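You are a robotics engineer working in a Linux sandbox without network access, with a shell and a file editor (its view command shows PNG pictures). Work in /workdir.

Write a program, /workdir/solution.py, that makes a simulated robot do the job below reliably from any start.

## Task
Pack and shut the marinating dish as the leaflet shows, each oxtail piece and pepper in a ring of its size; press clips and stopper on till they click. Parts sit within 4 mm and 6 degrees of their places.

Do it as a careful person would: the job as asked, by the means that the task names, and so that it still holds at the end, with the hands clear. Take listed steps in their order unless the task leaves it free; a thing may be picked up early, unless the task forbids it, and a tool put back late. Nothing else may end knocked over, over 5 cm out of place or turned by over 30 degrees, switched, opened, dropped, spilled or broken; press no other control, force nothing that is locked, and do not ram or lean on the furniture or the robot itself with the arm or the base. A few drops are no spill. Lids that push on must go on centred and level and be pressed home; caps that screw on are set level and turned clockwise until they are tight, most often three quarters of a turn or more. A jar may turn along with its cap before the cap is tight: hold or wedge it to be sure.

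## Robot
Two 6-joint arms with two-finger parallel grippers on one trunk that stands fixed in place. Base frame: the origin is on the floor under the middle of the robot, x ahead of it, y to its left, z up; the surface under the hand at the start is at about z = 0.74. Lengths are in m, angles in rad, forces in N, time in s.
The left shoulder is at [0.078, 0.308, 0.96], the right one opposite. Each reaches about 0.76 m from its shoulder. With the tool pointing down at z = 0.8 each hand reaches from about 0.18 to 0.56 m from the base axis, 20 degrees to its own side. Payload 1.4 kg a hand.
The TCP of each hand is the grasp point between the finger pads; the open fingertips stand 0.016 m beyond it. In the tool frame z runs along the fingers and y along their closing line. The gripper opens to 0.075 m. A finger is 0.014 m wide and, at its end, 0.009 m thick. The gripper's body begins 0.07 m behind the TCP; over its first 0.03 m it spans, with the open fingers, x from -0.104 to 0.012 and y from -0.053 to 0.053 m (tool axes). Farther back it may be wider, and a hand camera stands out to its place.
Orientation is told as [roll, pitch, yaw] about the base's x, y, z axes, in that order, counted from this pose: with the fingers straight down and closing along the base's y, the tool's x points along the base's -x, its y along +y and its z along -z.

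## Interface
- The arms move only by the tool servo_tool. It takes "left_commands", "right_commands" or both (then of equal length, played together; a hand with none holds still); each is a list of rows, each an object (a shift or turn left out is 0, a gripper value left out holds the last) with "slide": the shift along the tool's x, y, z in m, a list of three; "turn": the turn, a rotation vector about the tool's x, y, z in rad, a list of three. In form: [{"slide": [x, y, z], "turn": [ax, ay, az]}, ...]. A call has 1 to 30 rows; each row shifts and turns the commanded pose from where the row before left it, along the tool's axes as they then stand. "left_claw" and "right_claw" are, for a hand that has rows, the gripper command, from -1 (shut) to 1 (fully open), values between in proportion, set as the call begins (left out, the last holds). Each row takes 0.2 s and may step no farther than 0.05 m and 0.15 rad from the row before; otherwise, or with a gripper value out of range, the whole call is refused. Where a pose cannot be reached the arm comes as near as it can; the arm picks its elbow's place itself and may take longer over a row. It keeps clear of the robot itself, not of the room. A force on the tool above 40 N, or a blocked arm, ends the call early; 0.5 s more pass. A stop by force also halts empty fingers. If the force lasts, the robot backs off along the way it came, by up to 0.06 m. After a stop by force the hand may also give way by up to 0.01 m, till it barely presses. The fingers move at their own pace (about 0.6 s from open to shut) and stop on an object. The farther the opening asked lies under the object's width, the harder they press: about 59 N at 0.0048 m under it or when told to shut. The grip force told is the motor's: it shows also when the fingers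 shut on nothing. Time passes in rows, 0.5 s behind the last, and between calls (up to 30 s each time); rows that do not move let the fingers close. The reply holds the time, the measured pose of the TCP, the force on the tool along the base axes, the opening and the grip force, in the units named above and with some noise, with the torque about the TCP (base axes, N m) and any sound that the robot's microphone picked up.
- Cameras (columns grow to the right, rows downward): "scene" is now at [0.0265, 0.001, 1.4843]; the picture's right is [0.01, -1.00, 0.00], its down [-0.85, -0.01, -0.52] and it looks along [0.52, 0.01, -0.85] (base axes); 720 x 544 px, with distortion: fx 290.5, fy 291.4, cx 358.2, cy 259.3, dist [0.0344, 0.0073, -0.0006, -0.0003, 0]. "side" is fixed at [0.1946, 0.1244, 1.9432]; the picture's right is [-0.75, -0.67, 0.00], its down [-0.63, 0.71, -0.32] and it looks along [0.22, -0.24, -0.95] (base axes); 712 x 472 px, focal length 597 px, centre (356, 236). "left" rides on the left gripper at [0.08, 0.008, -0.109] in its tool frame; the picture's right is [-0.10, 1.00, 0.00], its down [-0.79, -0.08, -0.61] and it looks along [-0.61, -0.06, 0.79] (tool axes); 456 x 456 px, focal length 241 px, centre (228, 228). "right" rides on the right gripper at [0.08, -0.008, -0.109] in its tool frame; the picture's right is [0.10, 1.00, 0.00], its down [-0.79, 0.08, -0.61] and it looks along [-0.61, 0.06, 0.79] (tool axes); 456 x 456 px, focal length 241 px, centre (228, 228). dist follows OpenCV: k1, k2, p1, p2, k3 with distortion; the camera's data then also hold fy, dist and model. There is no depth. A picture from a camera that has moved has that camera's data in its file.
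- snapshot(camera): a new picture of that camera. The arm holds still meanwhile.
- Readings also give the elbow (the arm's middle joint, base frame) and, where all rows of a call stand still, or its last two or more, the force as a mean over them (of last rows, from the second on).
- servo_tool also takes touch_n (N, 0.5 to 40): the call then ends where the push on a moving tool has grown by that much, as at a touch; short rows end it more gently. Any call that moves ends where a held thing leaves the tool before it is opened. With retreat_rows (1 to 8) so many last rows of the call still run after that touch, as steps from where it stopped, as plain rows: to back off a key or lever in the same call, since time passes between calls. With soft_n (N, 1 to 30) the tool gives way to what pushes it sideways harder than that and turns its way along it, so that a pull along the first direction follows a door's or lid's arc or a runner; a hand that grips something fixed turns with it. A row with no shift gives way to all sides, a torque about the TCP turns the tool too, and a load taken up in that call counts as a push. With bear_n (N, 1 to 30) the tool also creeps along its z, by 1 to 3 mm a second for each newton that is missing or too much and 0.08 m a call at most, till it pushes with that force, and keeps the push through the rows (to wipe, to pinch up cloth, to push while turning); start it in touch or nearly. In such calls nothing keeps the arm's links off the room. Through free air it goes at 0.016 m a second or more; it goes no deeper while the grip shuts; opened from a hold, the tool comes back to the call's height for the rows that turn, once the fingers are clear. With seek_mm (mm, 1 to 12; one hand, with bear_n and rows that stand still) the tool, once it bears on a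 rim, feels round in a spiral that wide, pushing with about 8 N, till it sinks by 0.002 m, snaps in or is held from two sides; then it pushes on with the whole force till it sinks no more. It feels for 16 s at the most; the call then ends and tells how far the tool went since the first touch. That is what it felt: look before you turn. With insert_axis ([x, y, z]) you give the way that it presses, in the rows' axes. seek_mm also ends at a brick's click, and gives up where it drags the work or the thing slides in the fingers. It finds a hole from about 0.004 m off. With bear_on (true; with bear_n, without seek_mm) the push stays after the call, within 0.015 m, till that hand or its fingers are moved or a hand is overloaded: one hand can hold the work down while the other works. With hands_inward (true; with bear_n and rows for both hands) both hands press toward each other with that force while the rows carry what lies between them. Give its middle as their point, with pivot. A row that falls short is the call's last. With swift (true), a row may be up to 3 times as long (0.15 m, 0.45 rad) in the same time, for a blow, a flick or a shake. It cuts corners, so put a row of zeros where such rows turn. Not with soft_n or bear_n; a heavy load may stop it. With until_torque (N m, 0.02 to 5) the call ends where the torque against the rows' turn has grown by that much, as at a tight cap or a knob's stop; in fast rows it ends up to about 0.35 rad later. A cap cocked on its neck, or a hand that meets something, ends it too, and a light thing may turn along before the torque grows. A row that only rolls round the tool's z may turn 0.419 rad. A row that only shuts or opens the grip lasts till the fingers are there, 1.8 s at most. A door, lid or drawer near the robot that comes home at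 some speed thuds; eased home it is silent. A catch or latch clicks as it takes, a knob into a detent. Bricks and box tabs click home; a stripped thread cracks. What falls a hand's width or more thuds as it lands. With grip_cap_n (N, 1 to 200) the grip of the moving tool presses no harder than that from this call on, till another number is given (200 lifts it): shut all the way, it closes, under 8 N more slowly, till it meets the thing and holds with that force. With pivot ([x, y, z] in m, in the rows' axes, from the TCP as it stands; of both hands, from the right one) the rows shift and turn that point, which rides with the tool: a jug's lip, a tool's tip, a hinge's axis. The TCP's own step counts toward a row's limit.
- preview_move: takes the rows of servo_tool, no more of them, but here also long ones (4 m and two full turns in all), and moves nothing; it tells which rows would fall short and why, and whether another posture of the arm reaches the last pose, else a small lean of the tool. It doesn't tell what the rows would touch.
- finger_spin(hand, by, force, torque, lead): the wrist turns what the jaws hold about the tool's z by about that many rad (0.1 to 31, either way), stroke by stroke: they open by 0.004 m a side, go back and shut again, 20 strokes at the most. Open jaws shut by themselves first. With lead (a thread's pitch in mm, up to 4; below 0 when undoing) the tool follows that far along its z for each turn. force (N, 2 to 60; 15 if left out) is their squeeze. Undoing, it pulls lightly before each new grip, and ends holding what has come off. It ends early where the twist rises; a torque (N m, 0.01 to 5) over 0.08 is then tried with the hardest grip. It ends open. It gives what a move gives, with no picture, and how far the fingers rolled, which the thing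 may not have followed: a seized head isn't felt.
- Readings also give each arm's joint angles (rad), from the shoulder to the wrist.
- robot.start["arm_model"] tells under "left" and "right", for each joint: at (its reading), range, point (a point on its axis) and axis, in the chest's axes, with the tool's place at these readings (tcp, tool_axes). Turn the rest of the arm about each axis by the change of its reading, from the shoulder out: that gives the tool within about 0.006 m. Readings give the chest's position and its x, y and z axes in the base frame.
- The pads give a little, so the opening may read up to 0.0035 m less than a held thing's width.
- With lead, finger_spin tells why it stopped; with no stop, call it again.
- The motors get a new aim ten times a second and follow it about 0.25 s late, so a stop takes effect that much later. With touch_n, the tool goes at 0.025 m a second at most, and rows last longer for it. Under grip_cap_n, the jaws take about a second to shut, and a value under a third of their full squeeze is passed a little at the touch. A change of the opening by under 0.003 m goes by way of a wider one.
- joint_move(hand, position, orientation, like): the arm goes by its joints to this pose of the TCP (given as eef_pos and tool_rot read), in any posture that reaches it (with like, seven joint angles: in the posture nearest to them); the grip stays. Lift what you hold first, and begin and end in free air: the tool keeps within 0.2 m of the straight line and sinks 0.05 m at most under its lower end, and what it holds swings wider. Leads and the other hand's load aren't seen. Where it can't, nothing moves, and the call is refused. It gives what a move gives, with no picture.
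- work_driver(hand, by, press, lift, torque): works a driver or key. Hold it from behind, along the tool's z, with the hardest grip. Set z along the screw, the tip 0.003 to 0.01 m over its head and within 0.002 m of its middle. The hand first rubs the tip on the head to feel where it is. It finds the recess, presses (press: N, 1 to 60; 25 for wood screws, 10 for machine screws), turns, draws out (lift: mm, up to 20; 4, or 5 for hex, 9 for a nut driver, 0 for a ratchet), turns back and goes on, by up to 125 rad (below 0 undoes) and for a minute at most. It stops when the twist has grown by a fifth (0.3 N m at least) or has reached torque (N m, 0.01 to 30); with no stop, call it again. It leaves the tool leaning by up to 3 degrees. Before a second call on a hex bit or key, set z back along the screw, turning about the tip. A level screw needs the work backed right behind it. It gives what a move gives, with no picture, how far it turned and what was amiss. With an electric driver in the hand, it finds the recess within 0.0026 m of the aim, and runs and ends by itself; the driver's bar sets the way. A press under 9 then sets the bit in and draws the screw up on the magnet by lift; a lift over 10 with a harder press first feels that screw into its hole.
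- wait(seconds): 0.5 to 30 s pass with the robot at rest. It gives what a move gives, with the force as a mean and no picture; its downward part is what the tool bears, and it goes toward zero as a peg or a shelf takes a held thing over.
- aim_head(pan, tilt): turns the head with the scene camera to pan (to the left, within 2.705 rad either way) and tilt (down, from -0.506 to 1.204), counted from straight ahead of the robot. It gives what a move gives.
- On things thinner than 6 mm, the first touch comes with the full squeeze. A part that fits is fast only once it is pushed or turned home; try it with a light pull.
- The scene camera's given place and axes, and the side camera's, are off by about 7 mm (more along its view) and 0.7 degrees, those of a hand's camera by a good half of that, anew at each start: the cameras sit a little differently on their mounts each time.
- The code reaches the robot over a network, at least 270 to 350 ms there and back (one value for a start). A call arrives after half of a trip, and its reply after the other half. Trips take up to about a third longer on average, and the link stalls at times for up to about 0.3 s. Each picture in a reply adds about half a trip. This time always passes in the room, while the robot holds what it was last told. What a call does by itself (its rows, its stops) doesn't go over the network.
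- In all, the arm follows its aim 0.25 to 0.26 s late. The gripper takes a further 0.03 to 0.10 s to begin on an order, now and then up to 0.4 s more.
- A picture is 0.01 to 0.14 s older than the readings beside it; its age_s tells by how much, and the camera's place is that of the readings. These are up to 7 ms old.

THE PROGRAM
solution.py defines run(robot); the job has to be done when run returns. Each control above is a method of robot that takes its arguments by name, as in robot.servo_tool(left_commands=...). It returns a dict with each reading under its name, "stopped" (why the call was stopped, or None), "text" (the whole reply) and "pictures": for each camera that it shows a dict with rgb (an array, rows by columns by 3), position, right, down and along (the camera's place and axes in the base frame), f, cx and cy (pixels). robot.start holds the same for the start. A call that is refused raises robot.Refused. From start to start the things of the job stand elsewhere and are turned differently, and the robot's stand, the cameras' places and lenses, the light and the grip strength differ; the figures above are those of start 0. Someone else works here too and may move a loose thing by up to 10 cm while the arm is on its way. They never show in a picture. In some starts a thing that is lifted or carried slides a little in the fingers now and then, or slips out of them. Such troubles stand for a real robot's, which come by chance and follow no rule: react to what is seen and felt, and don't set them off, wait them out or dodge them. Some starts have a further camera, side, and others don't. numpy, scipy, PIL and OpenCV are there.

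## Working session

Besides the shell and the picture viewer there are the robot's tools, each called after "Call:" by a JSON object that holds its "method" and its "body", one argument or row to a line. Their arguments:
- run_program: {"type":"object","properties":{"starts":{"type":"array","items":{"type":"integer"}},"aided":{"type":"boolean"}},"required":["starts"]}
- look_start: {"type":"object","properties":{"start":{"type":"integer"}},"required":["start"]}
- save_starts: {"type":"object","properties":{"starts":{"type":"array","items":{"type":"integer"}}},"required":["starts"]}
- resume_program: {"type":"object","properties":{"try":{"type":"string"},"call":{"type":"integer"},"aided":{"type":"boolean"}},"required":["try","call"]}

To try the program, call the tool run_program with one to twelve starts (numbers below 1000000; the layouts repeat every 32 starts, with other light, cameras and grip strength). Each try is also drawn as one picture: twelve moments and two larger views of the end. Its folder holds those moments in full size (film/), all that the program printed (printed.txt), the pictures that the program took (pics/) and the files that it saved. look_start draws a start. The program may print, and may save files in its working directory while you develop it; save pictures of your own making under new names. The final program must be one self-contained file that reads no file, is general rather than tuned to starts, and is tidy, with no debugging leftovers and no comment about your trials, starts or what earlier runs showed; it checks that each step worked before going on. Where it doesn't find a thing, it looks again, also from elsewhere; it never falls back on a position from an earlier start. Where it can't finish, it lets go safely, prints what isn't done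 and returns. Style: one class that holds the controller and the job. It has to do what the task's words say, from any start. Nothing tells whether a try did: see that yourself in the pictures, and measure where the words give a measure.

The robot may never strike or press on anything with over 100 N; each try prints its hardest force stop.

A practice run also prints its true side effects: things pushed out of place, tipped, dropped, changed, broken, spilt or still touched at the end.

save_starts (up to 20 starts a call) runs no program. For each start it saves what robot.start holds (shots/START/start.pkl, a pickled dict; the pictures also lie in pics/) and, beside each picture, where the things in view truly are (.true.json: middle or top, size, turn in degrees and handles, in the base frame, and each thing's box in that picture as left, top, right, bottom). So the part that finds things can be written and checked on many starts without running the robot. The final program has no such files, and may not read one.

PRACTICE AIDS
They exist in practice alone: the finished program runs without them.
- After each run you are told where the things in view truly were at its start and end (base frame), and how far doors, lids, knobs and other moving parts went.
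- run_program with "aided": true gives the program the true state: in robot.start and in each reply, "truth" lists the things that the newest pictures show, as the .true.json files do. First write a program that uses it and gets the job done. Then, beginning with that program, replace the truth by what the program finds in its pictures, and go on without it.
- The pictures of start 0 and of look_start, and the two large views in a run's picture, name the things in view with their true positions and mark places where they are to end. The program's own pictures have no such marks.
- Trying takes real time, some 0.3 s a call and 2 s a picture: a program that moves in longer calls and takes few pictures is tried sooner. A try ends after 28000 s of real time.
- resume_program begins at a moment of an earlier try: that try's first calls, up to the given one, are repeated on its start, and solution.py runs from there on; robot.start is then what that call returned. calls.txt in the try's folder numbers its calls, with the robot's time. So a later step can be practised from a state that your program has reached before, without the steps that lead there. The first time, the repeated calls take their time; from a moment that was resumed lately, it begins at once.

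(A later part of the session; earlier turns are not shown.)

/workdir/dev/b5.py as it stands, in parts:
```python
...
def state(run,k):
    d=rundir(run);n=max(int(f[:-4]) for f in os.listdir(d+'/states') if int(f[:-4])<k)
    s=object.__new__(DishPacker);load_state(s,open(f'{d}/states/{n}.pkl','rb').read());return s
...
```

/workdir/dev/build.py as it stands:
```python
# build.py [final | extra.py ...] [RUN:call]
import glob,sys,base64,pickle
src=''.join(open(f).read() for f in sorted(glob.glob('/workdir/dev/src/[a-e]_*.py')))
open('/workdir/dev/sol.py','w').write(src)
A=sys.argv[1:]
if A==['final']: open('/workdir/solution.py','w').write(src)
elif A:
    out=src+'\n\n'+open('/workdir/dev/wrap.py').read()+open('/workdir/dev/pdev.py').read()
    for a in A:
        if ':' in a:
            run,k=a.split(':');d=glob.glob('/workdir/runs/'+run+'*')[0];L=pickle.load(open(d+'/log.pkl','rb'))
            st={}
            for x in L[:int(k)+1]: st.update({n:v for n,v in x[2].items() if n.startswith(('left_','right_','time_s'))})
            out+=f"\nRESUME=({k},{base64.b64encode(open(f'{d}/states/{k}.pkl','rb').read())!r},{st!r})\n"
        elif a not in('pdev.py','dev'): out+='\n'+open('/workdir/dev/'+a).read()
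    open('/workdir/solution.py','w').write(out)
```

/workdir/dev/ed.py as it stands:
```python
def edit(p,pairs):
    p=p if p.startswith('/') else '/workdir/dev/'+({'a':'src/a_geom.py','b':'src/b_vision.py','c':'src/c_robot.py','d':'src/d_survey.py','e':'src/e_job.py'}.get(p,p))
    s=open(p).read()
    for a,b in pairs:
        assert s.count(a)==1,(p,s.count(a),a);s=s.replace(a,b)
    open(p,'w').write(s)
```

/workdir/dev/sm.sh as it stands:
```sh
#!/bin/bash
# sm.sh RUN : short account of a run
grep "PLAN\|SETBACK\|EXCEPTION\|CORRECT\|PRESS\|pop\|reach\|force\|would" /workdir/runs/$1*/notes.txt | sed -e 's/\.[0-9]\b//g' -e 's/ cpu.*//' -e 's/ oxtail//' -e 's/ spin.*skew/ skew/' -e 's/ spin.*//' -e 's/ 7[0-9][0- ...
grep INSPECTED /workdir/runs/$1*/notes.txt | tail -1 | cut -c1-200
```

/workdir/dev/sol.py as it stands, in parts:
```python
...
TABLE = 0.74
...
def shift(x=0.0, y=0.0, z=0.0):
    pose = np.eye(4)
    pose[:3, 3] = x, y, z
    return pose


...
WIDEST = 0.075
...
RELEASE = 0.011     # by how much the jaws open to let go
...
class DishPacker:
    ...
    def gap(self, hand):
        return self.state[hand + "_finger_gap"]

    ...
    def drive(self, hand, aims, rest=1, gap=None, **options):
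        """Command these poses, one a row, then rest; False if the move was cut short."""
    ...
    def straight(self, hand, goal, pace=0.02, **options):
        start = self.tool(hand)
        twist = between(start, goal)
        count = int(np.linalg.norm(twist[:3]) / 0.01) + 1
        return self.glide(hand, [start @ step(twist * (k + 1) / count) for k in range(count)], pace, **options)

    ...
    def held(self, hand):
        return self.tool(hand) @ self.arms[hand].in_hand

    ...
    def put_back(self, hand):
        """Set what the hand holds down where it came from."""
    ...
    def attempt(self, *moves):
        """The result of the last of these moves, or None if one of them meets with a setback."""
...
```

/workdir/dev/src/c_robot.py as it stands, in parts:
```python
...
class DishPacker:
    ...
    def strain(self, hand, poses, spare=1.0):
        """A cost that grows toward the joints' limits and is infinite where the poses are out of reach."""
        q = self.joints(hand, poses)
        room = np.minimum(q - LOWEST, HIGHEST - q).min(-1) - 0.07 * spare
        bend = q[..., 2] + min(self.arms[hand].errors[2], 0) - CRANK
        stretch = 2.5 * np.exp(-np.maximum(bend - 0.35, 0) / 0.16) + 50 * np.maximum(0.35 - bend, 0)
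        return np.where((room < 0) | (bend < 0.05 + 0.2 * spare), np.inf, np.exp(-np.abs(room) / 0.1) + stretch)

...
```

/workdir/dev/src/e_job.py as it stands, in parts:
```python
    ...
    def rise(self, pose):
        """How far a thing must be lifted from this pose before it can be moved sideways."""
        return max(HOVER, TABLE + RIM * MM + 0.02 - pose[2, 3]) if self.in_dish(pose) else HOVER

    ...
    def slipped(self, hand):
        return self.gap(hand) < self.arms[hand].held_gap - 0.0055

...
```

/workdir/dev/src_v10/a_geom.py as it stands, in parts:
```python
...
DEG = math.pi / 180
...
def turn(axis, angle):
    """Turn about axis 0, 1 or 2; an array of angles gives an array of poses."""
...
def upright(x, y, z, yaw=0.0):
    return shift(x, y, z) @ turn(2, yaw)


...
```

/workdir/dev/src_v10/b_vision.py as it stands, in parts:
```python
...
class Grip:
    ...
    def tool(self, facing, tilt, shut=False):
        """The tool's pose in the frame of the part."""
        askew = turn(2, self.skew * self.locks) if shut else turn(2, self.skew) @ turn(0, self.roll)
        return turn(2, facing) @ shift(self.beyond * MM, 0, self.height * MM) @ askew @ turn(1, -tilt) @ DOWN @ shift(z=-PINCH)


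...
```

```bash
cd /workdir/dev; cat > /tmp/x.py <<'E'
from ed import edit
edit('e',[
("""                empty = self.gap(hand) < 0.004
                if empty or not thing.seat and (self.slipped(hand) or self.attempt(lambda: self.put_back(hand)) is None):
                    self.things = [other for other in self.things if other is not thing]
                    if not empty:
                        self.straight(hand, shift(z=TABLE - self.held(hand)[2, 3]) @ self.tool(hand), 0.007, touch_n=10)
                arm.holds = None
                self.drive(hand, [], 3, gap=arm.held_gap + RELEASE)
            while self.state[hand + "_finger_force"] > 5 and 0.004 < self.gap(hand) < WIDEST - 0.012:
                self.drive(hand, [], 4, gap=self.gap(hand) + 0.008)
""","""                if not thing.seat and (self.slipped(hand) or self.attempt(lambda: self.put_back(hand)) is None):
                    self.things = [other for other in self.things if other is not thing]
                    if self.pinching(hand):
                        self.straight(hand, shift(z=TABLE - self.held(hand)[2, 3]) @ self.tool(hand), 0.007, touch_n=10)
                arm.holds = None
                self.drive(hand, [], 3, gap=arm.held_gap + RELEASE)
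            for _ in range(3):
                if self.pinching(hand):
                    self.drive(hand, [], 4, gap=self.gap(hand) + 0.008)
"""),
("""    def lift(self""","""    def pinching(self, hand):
        return self.gap(hand) > 0.003 and self.state[hand + "_finger_force"] > 5

    def lift(self"""),
])
E
PYTHONPATH=.:$PYTHONPATH python /tmp/x.py; grep -n "Grip(" src/b_vision.py | cut -c1-200; python build.py; cp sol.py /tmp/sol_new.py; (PYTHONPATH=.:$PYTHONPATH python feas2.py $(seq 0 15) > /tmp/fa.txt 2>&1 &  PYTHONPATH=.:$PYTHONPATH python feas2.py $(seq 16 31) > /tmp/fb.txt 2>&1; wait); cat /tmp/fa.txt /tmp/fb.txt
```

```text
86:    with_makeshifts(Grip((0, 12), 10, 31), 24, (15, 30)) + with_makeshifts(Grip((6, 18), 24, 31, 0.3), 10, (15, 30))
87:    + (Grip((0, 12), 10, 37, 1.5),),
102:    ("teal", 23, 52, 40), (Grip(ANY, 40, 24),))
109:    [(0, 0, 15.5, 15.5, 0, 32, 15.5)], ("orange", 16, 33, 28), (Grip(ANY, 31, 19),), ANY, 0.0, 20)
115:    (Grip(ANY, 43, 25), Grip(ANY, 43, 25, 0.4, beyond=-3)), ANY, 15 * DEG, 25)
122:    (Grip(ALONG, 48, 25), Grip(ANY, 55, 25, 0.7)), ANY, 15 * DEG, 25)
126:    with_makeshifts(Grip((6, 18), 37, 17), 16, (12, 24, 35), (-12, 12))
127:    + with_makeshifts(Grip((0, 12), 16, 17, 0.5), 37, (13, 26, 40), (-12, 12), (7,)),
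131:    [(0, 0, 11, 11, 0, 25, 11)], ("red", 18, 26, 21), (Grip(ANY, 22, 22),), ANY, 0.0)
0 |B0.41l>6/36 r0/0 |B0.49r6/16 r4/-15 |r4/16 l>5/0 r5/8 |r4/0 l>15/23 r>7/23 r4/0 r>6/23 r3/-8 r>5/-15 r3/-8 |r0/0 |B0.43r>*13,12:9/-8 r2/0 r>13/48 r2/0 B0.48r>*-35,0:15/48 r2/0 r>*-13,0:6/16 r3/8 |B0.38r>6/23 r2/0 15s
1 |B0.46l>4/30 r0/0 |r3/0 r3/0 |r3/8 l>4/8 r3/16 |r3/-8 r6/0 l>5/16 r3/-8 l>6/0 r5/0 |r0/0 |B0.42r5/-15 r2/8 r>4/8 r2/0 r>5/23 r2/0 |B0.43r5/-8 11s
2 |l3/23 |r2/0 r>5/23 r2/0 |r4/16 r3/8 |r5/-8 r5/0 l4/0 l3/-8 |r0/0 |r3/-8 r2/0 r2/0 SLIDE r 2 [ 22. -13.] 0.0 r3/8 |r3/0 36s
3 |B0.43l>8/42 r0/0 |r2/0 r>4/23 r2/0 |B0.38l5/16 r5/8 |l5/0 B0.42l>12/48 r2/-8 r>9/36 r4/0 B0.29l7/-8 |r0/0 |B0.39r>*-12,12:10/16 r2/0 r>8/36 r2/0 r>10/36 l2/0 r>9/30 l4/-15 |B0.45r>10/30 r2/0 13s
4 |B0.42l>6/36 r0/0 |r3/0 r3/-8 |r4/16 l>4/8 r3/8 |r5/0 r5/0 B0.46r6/-8 r3/-8 |r1/-8 |r3/-8 r2/0 r2/0 r>3/8 r2/0 |r3/0 7s
5 |l1/16 |r5/0 l2/0 |l4/16 r3/8 |l4/-8 l3/-8 l>7/23 r5/-8 r5/0 |r0/0 |r5/16 r2/0 r2/0 r>*-40,0:10/0 r2/8 |B0.43r6/-15 8s
6 |l>5/36 r0/0 |r2/0 r>5/23 r2/0 |r3/16 r3/8 |r4/0 r5/-8 r4/0 r3/-8 |r0/0 |r2/0 r>*35,-12:11/0 r2/0 r>4/0 r2/0 SLIDE r 2 [25.  0.] 0.0 r>3/0 r2/0 |r3/0 27s
7 |l>5/36 r0/0 |r2/0 B0.45r>8/36 r2/0 |r4/16 r3/8 |B0.40r6/-8 r4/0 l>8/23 B0.48r6/-8 B0.45r>8/-22 r4/0 |r4/36 |r4/16 r>*-12,0:7/30 r2/0 r>4/16 r2/0 FAIL clip [[0.67, -0.21]] |r3/0 9s
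8 |l>5/36 r0/0 |r>6/30 r2/0 r>6/30 r2/0 |r4/16 r4/16 |r3/-8 l>11/23 B0.46r>8/23 r4/0 r>7/30 r4/0 B0.47r>5/-15 r3/-8 |B0.42r6/36 |B0.48r3/8 r2/0 r>8/36 r2/0 r>4/16 r2/0 |r>11/48 r2/0 12s
9 |l1/8 |l5/-8 r>6/30 r2/0 |l4/16 l4/8 |l5/-8 r4/-8 l4/-8 l3/-8 |r0/0 |r5/16 B0.41r6/8 r3/8 l2/0 |r4/-8 6s
10 |l>*-15,0:9/48 r0/0 |B0.49r3/0 r>6/30 r2/0 |r3/8 r>5/0 r3/16 |r5/0 r2/-8 r2/-8 l>6/0 r5/0 |r1/-8 |B0.40r5/16 B0.48r5/-15 r3/8 r2/8 |r3/0 7s
11 |l1/16 |r2/0 l>4/-15 l2/0 |r6/8 l3/16 |r4/-8 l3/-8 l3/-8 l>7/23 r4/-8 |r0/0 |r3/0 r2/8 r2/0 r>5/16 r2/8 |r3/0 7s
12 |r2/16 |r2/0 r2/0 |r4/8 l>3/0 r3/8 |r5/0 l5/0 r4/0 r3/-8 |r0/0 |r4/-8 r2/0 r2/0 FAIL clip [[0.17, -0.15]] |r2/0 27s
13 |l>4/30 r0/0 |r2/0 r2/0 |r3/8 l>4/0 r4/16 |r5/0 r3/-8 B0.47r3/-8 l>5/8 r5/0 |r0/0 |r2/8 r2/0 r>*13,-12:8/0 r2/0 r>3/0 r2/0 |r4/-8 11s
14 |l>4/30 r0/0 |r3/0 r2/0 |r4/8 r3/8 |r5/-8 r5/0 l5/0 r4/0 |r0/0 |r2/0 r2/0 r2/0 r2/0 |r2/0 7s
15 |l>4/30 r0/8 |r>7/36 r2/0 B0.40r>7/30 r2/0 |r5/16 l>6/0 r5/8 |r3/-8 r>13/36 r4/0 l>5/-8 r3/-8 r>12/30 B0.26r8/0 |r0/0 |B0.46l4/0 r3/8 r>13/30 r2/0 r>*0,12:15/-15 B0.45r8/23 |r>4/16 r2/0 13s
16 |l2/16 |r2/0 r2/0 |l5/16 l4/8 |l5/-8 r4/0 B0.41l6/0 l3/-8 |r0/0 |l3/8 r2/0 r2/0 l>*26,0:6/-8 l2/0 |r2/0 7s
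17 |l>5/36 r0/0 |r>6/30 r2/0 r>5/23 r2/0 |B0.36r6/16 r4/16 |r3/-8 r>11/42 r4/0 l14/30 r>8/30 r5/0 |r0/0 |B0.36r>*-13,0:8/23 r2/0 r>*13,0:10/30 r2/0 r>*-12,0:9/-22 r2/0 r7/16 |l>8/36 r3/0 14s
18 |B0.45l>4/30 r0/0 |B0.42r5/-15 B0.40r>6/23 r2/0 |r3/8 l>6/0 r6/23 |r4/0 l14/30 r>5/23 r3/-8 B0.46r6/0 |r0/0 |r5/16 r5/8 r2/8 r2/8 |B0.35r6/8 8s
19 |l3/23 |r2/0 r2/0 |r4/8 r4/8 |l4/0 r3/0 l3/-8 l>5/0 r5/0 |r0/0 |r5/16 r2/8 r2/8 r2/0 |r>6/30 r2/0 6s
20 |l2/16 |r2/0 l>5/23 l2/0 |r5/16 l3/16 |r4/0 l3/-8 l3/-8 r>6/30 r3/-8 |r0/0 |r3/8 r2/0 r>*-26,0:5/0 r2/0 l>*12,0:5/16 l2/0 |r3/0 9s
21 |l0/8 |r3/0 l2/0 |l6/8 r3/8 |r4/0 B0.38l4/-8 l3/-8 l3/-8 |r0/0 |r2/8 r2/0 r2/0 r>3/0 r2/0 |r3/0 7s
22 |l>7/42 r0/0 |r>8/36 r2/0 r>5/23 r2/0 |r4/8 r>5/-8 r4/8 |r6/0 l>16/23 r>10/36 r3/-8 r>8/30 r4/0 r>5/23 r3/-8 |r1/0 |r6/16 r2/0 r>*-12,12:11/-15 r2/0 r>6/23 r3/8 |r2/0 11s
23 |l3/23 |l6/16 r>7/36 r2/0 |l4/16 r>6/23 r3/8 |B0.37l6/-8 l5/-8 r4/-8 l4/0 |r0/0 |r5/16 r2/0 r>8/23 r2/0 r>9/30 r4/16 |B0.47r5/-15 9s
24 |l3/23 |r2/0 r2/0 |r4/16 l4/16 |B0.35l5/-8 r4/0 l3/-8 l3/-8 |r0/0 |l3/8 r2/0 r>*13,0:5/0 r2/0 SLIDE r 2 [ 14. -21.] -0.0 r>3/-8 r2/0 |r3/0 27s
25 |B0.44l5/30 |r2/0 B0.33r6/-15 |r3/8 SLIDE r 3 [22. 13.] 0.0 r3/16 |r4/0 l>6/0 r2/-8 l>5/8 r5/0 l>4/8 r4/-8 |r0/0 |r5/16 r5/8 r4/-8 r2/8 |B0.45r3/0 15s
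26 |l3/23 |r2/0 l>5/-15 l3/0 |r4/16 r4/8 |l5/0 l3/-8 r3/-8 l>5/0 r5/0 |r0/0 |r4/16 r2/0 r>5/23 r2/0 SLIDE r 2 [25.  0.] 0.0 r>*13,0:5/8 r2/0 |r3/0 40s
27 |B0.49l>4/30 r0/0 |r3/-8 B0.47r3/0 |r4/16 r3/8 |r6/0 r4/0 l>4/8 r3/-8 l>4/8 r3/-8 |r0/0 |B0.46r5/-8 l3/8 r>7/30 r2/0 r>3/8 r2/0 |r3/0 9s
28 |l>6/42 r0/0 |B0.34r5/-8 B0.48r3/-8 |r4/8 r3/8 |r4/-8 r3/-8 l>6/16 r5/0 l>6/16 r5/0 |r0/0 |r3/8 r2/8 r>*0,12:8/0 r2/0 r>*-12,0:5/-8 r2/0 |r4/8 11s
29 |l1/16 |r2/0 r>6/30 r2/0 |r4/16 l3/16 |B0.33l5/-8 l2/-8 l3/-8 l>9/30 r5/0 |r0/0 |r5/8 B0.36l5/8 r4/16 r3/-8 |r4/-8 10s
30 |l2/16 |l3/8 B0.49r3/0 |r5/8 r3/8 |l3/-8 l3/-8 r3/-8 l>8/-22 r4/0 |r0/0 |r4/0 r2/0 r2/0 r>*-13,0:4/0 l2/0 |r2/0 10s
31 |B0.49l>4/30 r0/0 |r3/8 r>6/23 r3/0 |r4/16 r3/8 |r6/0 r3/-8 l>8/-8 l14/30 r7/0 |r0/0 |B0.42r5/16 B0.42r3/8 r2/0 r>4/8 r2/0 |r2/0 9s
```

```bash
cd /workdir/dev; cat > /tmp/x.py <<'E'
from ed import edit
edit('e',[
("""    def lift(self, hand, height):
        if not self.straight(hand, shift(z=height) @ self.tool(hand)):
""","""    def risen(self, hand, tool, height):
        \"\"\"The tool's pose that much higher, leaning back a little if the arm would else be stretched out.\"\"\"
        leans, pivot = np.arange(4) * 2 * DEG, upright(*tool[:3, 3], self.arms[hand].swing)
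        poses = shift(z=height) @ pivot @ turn(1, -leans) @ np.linalg.inv(pivot) @ tool
        return poses[(self.strain(hand, poses, 0.0) + leans / DEG).argmin()]

    def lift(self, hand, height):
        if not self.straight(hand, self.risen(hand, self.tool(hand), height)):
"""),
("""        self.straight(hand, shift(z=self.rise(tool @ arm.in_hand)) @ tool, end_lag=0)""","""        self.straight(hand, self.risen(hand, tool, self.rise(tool @ arm.in_hand)), end_lag=0)"""),
("        thing, arm.holds = arm.holds, None\n","        arm.holds = None\n"),
])
E
PYTHONPATH=.:$PYTHONPATH python /tmp/x.py; python build.py; python build.py pat.py; cat pat.py
```

```text
PATIENCE=6
```

Call:
{"method": "run_program", "body": {
  "starts": [90,94,96,99,111,118],
  "aided": true
}}

```text
start 90: the program ran to its end; ended at 1707 s after 673 calls; force stops 0; side effects: none; picture: runs/039_start90/film.png
truly, at the start (base frame, m): marinating dish middle [0.355, -0.15, 0.77], turned -90.0 degrees; marinating rack middle [0.544, 0.26, 0.761], turned -32.0 degrees; large curried oxtail piece middle [0.338, 0.265, 0.761], turned -71.0 degrees; large curried oxtail piece middle [0.338, 0.19, 0.761], turned -4.0 degrees; large curried oxtail piece middle [0.269, 0.116, 0.761], turned 63.0 degrees; large curried oxtail piece middle [0.271, 0.266, 0.761], turned 130.0 degrees; small curried oxtail piece middle [0.266, 0.192, 0.761], turned -71.0 degrees; small curried oxtail piece middle [0.337, 0.114, 0.761], turned -4.0 degrees; scotch bonnet pepper middle [0.545, 0.035, 0.756], turned 148.0 degrees; scotch bonnet pepper middle [0.484, -0.159, 0.756], turned 107.0 degrees; marinating lid middle [0.395, -0.522, 0.757], turned -50.0 degrees; lid clip middle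 [0.559, -0.133, 0.751], turned -157.0 degrees; lid clip middle [0.482, -0.239, 0.751], turned 2.0 degrees; lid clip middle [0.242, -0.158, 0.751], turned -26.0 degrees; lid clip middle [0.55, -0.279, 0.751], turned -139.0 degrees; vent stopper middle [0.506, -0.08, 0.752], turned -59.0 degrees
truly, at the end (base frame, m): marinating dish middle [0.375, -0.149, 0.77], turned -89.0 degrees; marinating rack middle [0.374, -0.15, 0.767], turned -90.0 degrees; large curried oxtail piece middle [0.411, -0.074, 0.77], turned 123.0 degrees; large curried oxtail piece middle [0.414, -0.229, 0.77], turned -159.0 degrees; large curried oxtail piece middle [0.335, -0.227, 0.77], turned 142.0 degrees; large curried oxtail piece middle [0.338, -0.072, 0.77], turned 73.0 degrees; small curried oxtail piece middle [0.33, -0.149, 0.77], turned 71.0 degrees; small curried oxtail piece middle [0.42, -0.15, 0.77], turned 33.0 degrees; scotch bonnet pepper middle [0.373, -0.115, 0.769], turned -37.0 degrees; scotch bonnet pepper middle [0.374, -0.184, 0.769], turned -140.0 degrees; marinating lid middle [0.376, -0.148, 0.81], turned -89.0 degrees; lid clip middle [0.415, -0.288, 0.799], turned 91.0 degrees; lid clip middle [0.339, -0.289, 0.799], turned -90.0 degrees; lid clip middle [0.412, -0.01, 0.799], turned 91.0 degrees; lid clip middle [0.336, -0.011, 0.799], turned -89.0 degrees; vent stopper middle [0.376, -0.148, 0.828], turned -46.0 degrees
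The dish is packed and shut.

start 94: the program ran to its end; ended at 1724 s after 674 calls; force stops 0; side effects: none; picture: runs/039_start94/film.png
truly, at the start (base frame, m): marinating dish middle [0.285, -0.165, 0.77], turned -75.0 degrees; marinating rack middle [0.541, 0.232, 0.761], turned 82.0 degrees; large curried oxtail piece middle [0.19, 0.326, 0.757], turned -12.0 degrees; large curried oxtail piece middle [0.304, 0.15, 0.761], turned -3.0 degrees; large curried oxtail piece middle [0.236, 0.075, 0.761], turned 64.0 degrees; large curried oxtail piece middle [0.377, 0.328, 0.757], turned -137.0 degrees; small curried oxtail piece middle [0.232, 0.151, 0.761], turned -70.0 degrees; small curried oxtail piece middle [0.304, 0.074, 0.761], turned -3.0 degrees; scotch bonnet pepper middle [0.416, 0.082, 0.756], turned -74.0 degrees; scotch bonnet pepper middle [0.488, 0.064, 0.756], turned -43.0 degrees; marinating lid middle [0.351, -0.527, 0.757], turned 129.0 degrees; lid clip middle [0.44, -0.258, 0.751], turned 164.0 degrees; lid clip middle [0.467, -0.12, 0.751], turned -119.0 degrees; lid clip middle [0.493, -0.181, 0.751], turned 49.0 degrees; lid clip middle [0.506, -0.313, 0.751], turned 93.0 degrees; vent stopper middle [0.453, -0.028, 0.752], turned 77.0 degrees
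truly, at the end (base frame, m): marinating dish middle [0.285, -0.167, 0.77], turned -75.0 degrees; marinating rack middle [0.286, -0.168, 0.767], turned 106.0 degrees; large curried oxtail piece middle [0.3, -0.087, 0.77], turned 154.0 degrees; large curried oxtail piece middle [0.343, -0.231, 0.77], turned -156.0 degrees; large curried oxtail piece middle [0.267, -0.252, 0.77], turned 169.0 degrees; large curried oxtail piece middle [0.228, -0.107, 0.77], turned -98.0 degrees; small curried oxtail piece middle [0.242, -0.18, 0.77], turned 76.0 degrees; small curried oxtail piece middle [0.331, -0.155, 0.77], turned 45.0 degrees; scotch bonnet pepper middle [0.295, -0.202, 0.769], turned -43.0 degrees; scotch bonnet pepper middle [0.275, -0.135, 0.769], turned -13.0 degrees; marinating lid middle [0.285, -0.167, 0.81], turned 105.0 degrees; lid clip middle [0.359, -0.291, 0.799], turned 106.0 degrees; lid clip middle [0.286, -0.311, 0.799], turned 106.0 degrees; lid clip middle [0.212, -0.043, 0.799], turned -75.0 degrees; lid clip middle [0.285, -0.023, 0.799], turned -74.0 degrees; vent stopper middle [0.285, -0.167, 0.828], turned 96.0 degrees
Setback: the right hand met something on its way down
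The dish is packed and shut.

start 96: the program ran to its end; ended at 1983 s after 774 calls; force stops 0; side effects: none; picture: runs/039_start96/film.png
truly, at the start (base frame, m): marinating dish middle [0.455, -0.2, 0.77], turned -90.0 degrees; marinating rack middle [0.595, 0.096, 0.761], turned -89.0 degrees; large curried oxtail piece middle [0.376, 0.154, 0.761], turned -94.0 degrees; large curried oxtail piece middle [0.451, 0.09, 0.761], turned -4.0 degrees; large curried oxtail piece middle [0.383, 0.016, 0.761], turned 63.0 degrees; large curried oxtail piece middle [0.55, 0.271, 0.757], turned -155.0 degrees; small curried oxtail piece middle [0.452, 0.267, 0.757], turned 131.0 degrees; small curried oxtail piece middle [0.451, 0.015, 0.761], turned -4.0 degrees; scotch bonnet pepper middle [0.59, -0.207, 0.756], turned 70.0 degrees; scotch bonnet pepper middle [0.339, -0.146, 0.756], turned -174.0 degrees; marinating lid middle [0.499, -0.497, 0.757], turned 14.0 degrees; lid clip middle [0.65, -0.311, 0.751], turned -35.0 degrees; lid clip middle [0.348, -0.234, 0.751], turned -4.0 degrees; lid clip middle [0.637, -0.065, 0.751], turned -76.0 degrees; lid clip middle [0.575, -0.306, 0.751], turned -75.0 degrees; vent stopper middle [0.609, -0.128, 0.752], turned 82.0 degrees
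truly, at the end (base frame, m): marinating dish middle [0.456, -0.2, 0.77], turned -90.0 degrees; marinating rack middle [0.456, -0.199, 0.767], turned -91.0 degrees; large curried oxtail piece middle [0.417, -0.275, 0.77], turned 141.0 degrees; large curried oxtail piece middle [0.419, -0.123, 0.77], turned -128.0 degrees; large curried oxtail piece middle [0.495, -0.275, 0.77], turned -162.0 degrees; large curried oxtail piece middle [0.493, -0.123, 0.77], turned -165.0 degrees; small curried oxtail piece middle [0.5, -0.2, 0.77], turned 86.0 degrees; small curried oxtail piece middle [0.412, -0.199, 0.77], turned 40.0 degrees; scotch bonnet pepper middle [0.458, -0.161, 0.769], turned 121.0 degrees; scotch bonnet pepper middle [0.457, -0.234, 0.769], turned 118.0 degrees; marinating lid middle [0.456, -0.199, 0.81], turned -90.0 degrees; lid clip middle [0.65, -0.311, 0.751], turned -35.0 degrees; lid clip middle [0.419, -0.06, 0.799], turned 90.0 degrees; lid clip middle [0.398, 0.041, 0.755], turned 154.0 degrees; lid clip middle [0.417, -0.338, 0.799], turned -90.0 degrees; vent stopper middle [0.609, -0.128, 0.752], turned 82.0 degrees
Setback: the right hand does not come up
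Setback: the fingers have not got the clip
Setback: the fingers have not got the clip
Setback: the clip does not go in
Setback: the clip does not go in
Not done: 2 x clip, 1 x stopper

start 99: the program ran to its end; ended at 2101 s after 804 calls; force stops 0; side effects: none; picture: runs/039_start99/film.png
truly, at the start (base frame, m): marinating dish middle [0.455, -0.1, 0.77], turned -90.0 degrees; marinating rack middle [0.682, 0.298, 0.761], turned 128.0 degrees; large curried oxtail piece middle [0.365, 0.4, 0.757], turned -164.0 degrees; large curried oxtail piece middle [0.494, 0.402, 0.757], turned -21.0 degrees; large curried oxtail piece middle [0.442, 0.191, 0.761], turned -59.0 degrees; large curried oxtail piece middle [0.441, 0.269, 0.761], turned 80.0 degrees; small curried oxtail piece middle [0.33, -0.013, 0.757], turned 75.0 degrees; small curried oxtail piece middle [0.466, 0.117, 0.761], turned -1.0 degrees; scotch bonnet pepper middle [0.593, -0.16, 0.756], turned 77.0 degrees; scotch bonnet pepper middle [0.372, -0.307, 0.756], turned -16.0 degrees; marinating lid middle [0.51, -0.481, 0.757], turned 168.0 degrees; lid clip middle [0.577, -0.084, 0.751], turned -165.0 degrees; lid clip middle [0.663, -0.319, 0.751], turned -61.0 degrees; lid clip middle [0.647, -0.18, 0.751], turned 132.0 degrees; lid clip middle [0.636, -0.236, 0.751], turned 42.0 degrees; vent stopper middle [0.584, -0.009, 0.752], turned -2.0 degrees
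truly, at the end (base frame, m): marinating dish middle [0.454, -0.1, 0.77], turned -90.0 degrees; marinating rack middle [0.454, -0.1, 0.767], turned 90.0 degrees; large curried oxtail piece middle [0.417, -0.023, 0.77], turned 125.0 degrees; large curried oxtail piece middle [0.414, -0.177, 0.77], turned -112.0 degrees; large curried oxtail piece middle [0.493, -0.176, 0.77], turned -145.0 degrees; large curried oxtail piece middle [0.49, -0.021, 0.77], turned -47.0 degrees; small curried oxtail piece middle [0.498, -0.1, 0.77], turned -82.0 degrees; small curried oxtail piece middle [0.41, -0.1, 0.77], turned 31.0 degrees; scotch bonnet pepper middle [0.452, -0.063, 0.769], turned -44.0 degrees; scotch bonnet pepper middle [0.455, -0.137, 0.769], turned -8.0 degrees; marinating lid middle [0.454, -0.101, 0.81], turned -90.0 degrees; lid clip middle [0.416, -0.239, 0.799], turned 90.0 degrees; lid clip middle [0.416, 0.039, 0.799], turned -89.0 degrees; lid clip middle [0.492, -0.239, 0.799], turned 90.0 degrees; lid clip middle [0.492, 0.039, 0.799], turned -90.0 degrees; vent stopper middle [0.454, -0.101, 0.828], turned -62.0 degrees
Setback: the rack is not where it was seen
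Setback: the fingers have not got the small oxtail
The dish is packed and shut.

start 111: the program ran to its end; ended at 1975 s after 741 calls; force stops 0; side effects: none; picture: runs/039_start111/film.png
truly, at the start (base frame, m): marinating dish middle [0.465, -0.14, 0.77], turned -90.0 degrees; marinating rack middle [0.597, 0.159, 0.761], turned -89.0 degrees; large curried oxtail piece middle [0.44, 0.225, 0.761], turned -71.0 degrees; large curried oxtail piece middle [0.439, 0.15, 0.761], turned -4.0 degrees; large curried oxtail piece middle [0.371, 0.076, 0.761], turned 63.0 degrees; large curried oxtail piece middle [0.373, 0.226, 0.761], turned 130.0 degrees; small curried oxtail piece middle [0.431, 0.338, 0.757], turned -56.0 degrees; small curried oxtail piece middle [0.439, 0.074, 0.761], turned -4.0 degrees; scotch bonnet pepper middle [0.606, -0.01, 0.756], turned -174.0 degrees; scotch bonnet pepper middle [0.644, -0.143, 0.756], turned 125.0 degrees; marinating lid middle [0.498, -0.536, 0.757], turned -154.0 degrees; lid clip middle [0.63, -0.312, 0.751], turned -57.0 degrees; lid clip middle [0.559, -0.337, 0.751], turned 139.0 degrees; lid clip middle [0.333, -0.044, 0.751], turned 57.0 degrees; lid clip middle [0.645, -0.211, 0.751], turned -18.0 degrees; vent stopper middle [0.585, -0.242, 0.752], turned 104.0 degrees
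truly, at the end (base frame, m): marinating dish middle [0.465, -0.14, 0.77], turned -90.0 degrees; marinating rack middle [0.465, -0.141, 0.767], turned -90.0 degrees; large curried oxtail piece middle [0.427, -0.063, 0.77], turned 165.0 degrees; large curried oxtail piece middle [0.504, -0.065, 0.77], turned 123.0 degrees; large curried oxtail piece middle [0.426, -0.218, 0.77], turned -34.0 degrees; large curried oxtail piece middle [0.502, -0.215, 0.77], turned 18.0 degrees; small curried oxtail piece middle [0.421, -0.14, 0.77], turned -59.0 degrees; small curried oxtail piece middle [0.509, -0.14, 0.77], turned -60.0 degrees; scotch bonnet pepper middle [0.464, -0.177, 0.769], turned -146.0 degrees; scotch bonnet pepper middle [0.465, -0.103, 0.769], turned 0.0 degrees; marinating lid middle [0.465, -0.14, 0.81], turned -90.0 degrees; lid clip middle [0.503, -0.279, 0.799], turned 89.0 degrees; lid clip middle [0.427, -0.279, 0.799], turned 90.0 degrees; lid clip middle [0.428, -0.001, 0.799], turned 90.0 degrees; lid clip middle [0.504, -0.001, 0.799], turned -90.0 degrees; vent stopper middle [0.465, -0.14, 0.828], turned 145.0 degrees
The dish is packed and shut.

start 118: the program ran to its end; ended at 1897 s after 732 calls; force stops 0; side effects: none; picture: runs/039_start118/film.png
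truly, at the start (base frame, m): marinating dish middle [0.455, -0.2, 0.77], turned -90.0 degrees; marinating rack middle [0.671, 0.19, 0.761], turned 116.0 degrees; large curried oxtail piece middle [0.454, 0.162, 0.761], turned -71.0 degrees; large curried oxtail piece middle [0.453, 0.086, 0.761], turned -4.0 degrees; large curried oxtail piece middle [0.427, 0.004, 0.761], turned -81.0 degrees; large curried oxtail piece middle [0.438, 0.279, 0.757], turned 161.0 degrees; small curried oxtail piece middle [0.382, 0.09, 0.761], turned -71.0 degrees; small curried oxtail piece middle [0.332, -0.155, 0.757], turned -176.0 degrees; scotch bonnet pepper middle [0.621, -0.063, 0.756], turned -177.0 degrees; scotch bonnet pepper middle [0.608, -0.176, 0.756], turned -3.0 degrees; marinating lid middle [0.515, -0.52, 0.757], turned -4.0 degrees; lid clip middle [0.661, -0.311, 0.751], turned -107.0 degrees; lid clip middle [0.586, -0.327, 0.751], turned 34.0 degrees; lid clip middle [0.614, -0.254, 0.751], turned -173.0 degrees; lid clip middle [0.421, -0.403, 0.751], turned -86.0 degrees; vent stopper middle [0.479, -0.385, 0.752], turned 106.0 degrees
truly, at the end (base frame, m): marinating dish middle [0.457, -0.2, 0.77], turned -90.0 degrees; marinating rack middle [0.457, -0.199, 0.767], turned 90.0 degrees; large curried oxtail piece middle [0.494, -0.125, 0.77], turned -155.0 degrees; large curried oxtail piece middle [0.493, -0.277, 0.77], turned 171.0 degrees; large curried oxtail piece middle [0.419, -0.277, 0.77], turned -169.0 degrees; large curried oxtail piece middle [0.418, -0.124, 0.77], turned -118.0 degrees; small curried oxtail piece middle [0.413, -0.199, 0.77], turned -79.0 degrees; small curried oxtail piece middle [0.499, -0.2, 0.77], turned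 -100.0 degrees; scotch bonnet pepper middle [0.457, -0.235, 0.769], turned -147.0 degrees; scotch bonnet pepper middle [0.456, -0.164, 0.769], turned 60.0 degrees; marinating lid middle [0.457, -0.2, 0.81], turned 90.0 degrees; lid clip middle [0.494, -0.339, 0.799], turned 90.0 degrees; lid clip middle [0.495, -0.061, 0.799], turned 89.0 degrees; lid clip middle [0.419, -0.061, 0.799], turned -91.0 degrees; lid clip middle [0.418, -0.339, 0.799], turned -90.0 degrees; vent stopper middle [0.457, -0.2, 0.828], turned -47.0 degrees
Setback: the small oxtail has slipped
The dish is packed and shut.
```

```bash
cd /workdir/dev; ./sm.sh 039_start96 | tail -32; for s in 90 94 99 111 118; do echo == $s; grep -E "SETBACK|!!.*(reach|would|force)|EXCEP" ../runs/039_start$s/notes.txt | cut -c1-200;  grep INSPECTED ../runs/039_start$s/notes.txt | tail -1 | cut -c1-200; done
```

```text
185 small [461 272] left REST [356 -68] cost 5 w43 face 30 tilt -8
207 small [356 -68] right seat [506 -195] cost 4 w43 face 180 tilt 8
237 large [390 19] right seat [500 -271] cost 5 w48 face 345 tilt 0
269 large [564 276] left REST [404 44] cost 6 w48 face 0 tilt 0
290 large [404 44] right seat [500 -119] cost 4 w48 face 195 tilt 0
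324 large [458 95] left REST [404 44] cost 4 w55 face 270 tilt 8
343 large [404 44] right seat [426 -120] cost 3 w48 face 15 tilt -8
375 large [383 157] left REST [404 44] cost 2 w48 face 195 tilt 0
395 large [404 44] right seat [424 -270] cost 2 w48 face 165 tilt -8
425 lid [508 -493] right seat [463 -195] cost 0 w40 face 240 tilt 0
456 clip [587 -302] right REST [388 -420] cost 4 w16 face 180 tilt 16
460 clip [357 -230] right REST [372 -484] cost 11 w37 face 270 tilt 42
479 clip [372 -484] right seat [431 -57] cost 1 w37 face 270 tilt 0
499 clip [646 -61] right REST [372 -484] cost 13 w37 face 270 tilt 42 skew -35 roll 0 
507 SETBACK the right hand does not come up
513 clip [580 -305] right REST [388 -420] cost 4 w16 face 180 tilt 8
532 clip [388 -420] right seat [429 -336] cost 2 w37 face 90 tilt 0
552 clip [633 -0] right REST [372 -452] cost 12 w16 face 180 tilt 42 skew -26 roll 0 
558 clip [635 -1] right REST [372 -452] cost 14 w16 face 180 tilt 42 skew -40 roll 0 
565 SETBACK the fingers have not got the clip
570 clip [633 -4] left REST [404 44] cost 12 w16 face 180 tilt 48
577 SETBACK the fingers have not got the clip
581 clip [632 -4] right REST [404 44] cost 13 w16 face 180 tilt 42 skew 13 roll 0 
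600 clip [404 44] right seat [501 -335] cost 2 w37 face 90 tilt 0
651   !! pop 
667   !! pop 
687 SETBACK the clip does not go in
702  PRESS clip 0
710  PRESS clip 1
716 clip [397 45] right seat [501 -335] cost 2 w37 face 90 tilt 0
759 SETBACK the clip does not go in
425 1148s  INSPECTED True est [0.9 0.2 -0.3] rack[-1.0 0.0 -1.0] la0.7/1.4 la0.7/1.4 la2.4/1.4 la2.4/1.4 sm1.2/1.0 sm0.8/1.0 sc2.4/3.6 sc1.6/1.4
== 90
451 1166s  INSPECTED True est [-0.6 1.0 -0.4] rack[1.0 -1.0 0.0] la0.0/1.4 la3.2/4.0 la2.0/3.2 la2.8/1.4 sm1.0/1.0 sm2.0/1.4 sc1.4/2.8 sc2.2/2.2
== 94
578 1486s   !!   right hand out of reach, approached as far as the arm can: row 2 (row 2: the arm would meet the robot's body; short by 0.004 m and 0.0 rad)
578 1486s SETBACK the right hand met something on its way down
498 1306s  INSPECTED True est [-1.1 -0.5 0.7] rack[1.2 0.7 1.0] la3.0/3.8 la0.6/1.7 la3.5/2.0 la1.7/3.6 sm1.7/1.7 sm2.8/3.6 sc1.1/0.7 sc1.9/2.9
== 99
28 84s SETBACK the rack is not where it was seen
244 659s SETBACK the fingers have not got the small oxtail
560 1496s  INSPECTED True est [-0.1 1.0 0.1] rack[-0.0 0.0 0.0] la1.4/1.4 la2.2/2.2 la1.0/1.0 la3.6/3.6 sm0.0/0.0 sm0.0/0.0 sc2.2/2.2 sc1.4/1.4
== 111
535 1459s  INSPECTED True est [-0.7 0.8 -0.7] rack[1.0 0.0 0.0] la2.0/1.0 la1.0/1.4 la1.4/2.2 la2.2/1.4 sm1.0/0.0 sm1.0/0.0 sc1.0/1.4 sc2.0/1.0
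== 118
265 718s SETBACK the small oxtail has slipped
266 722s   !!  stopped in row 11 (right hand): the force on the tool changed by as much as was asked; the commanded pose now lies on the row's line, as far along as the tool got
554 1484s  INSPECTED True est [0.8 0.1 0.6] rack[-1.0 0.0 0.0] la2.2/1.4 la2.8/2.2 la2.0/1.0 la1.0/1.4 sm0.0/1.0 sm2.2/2.0 sc0.0/1.0 sc1.4/1.0
```

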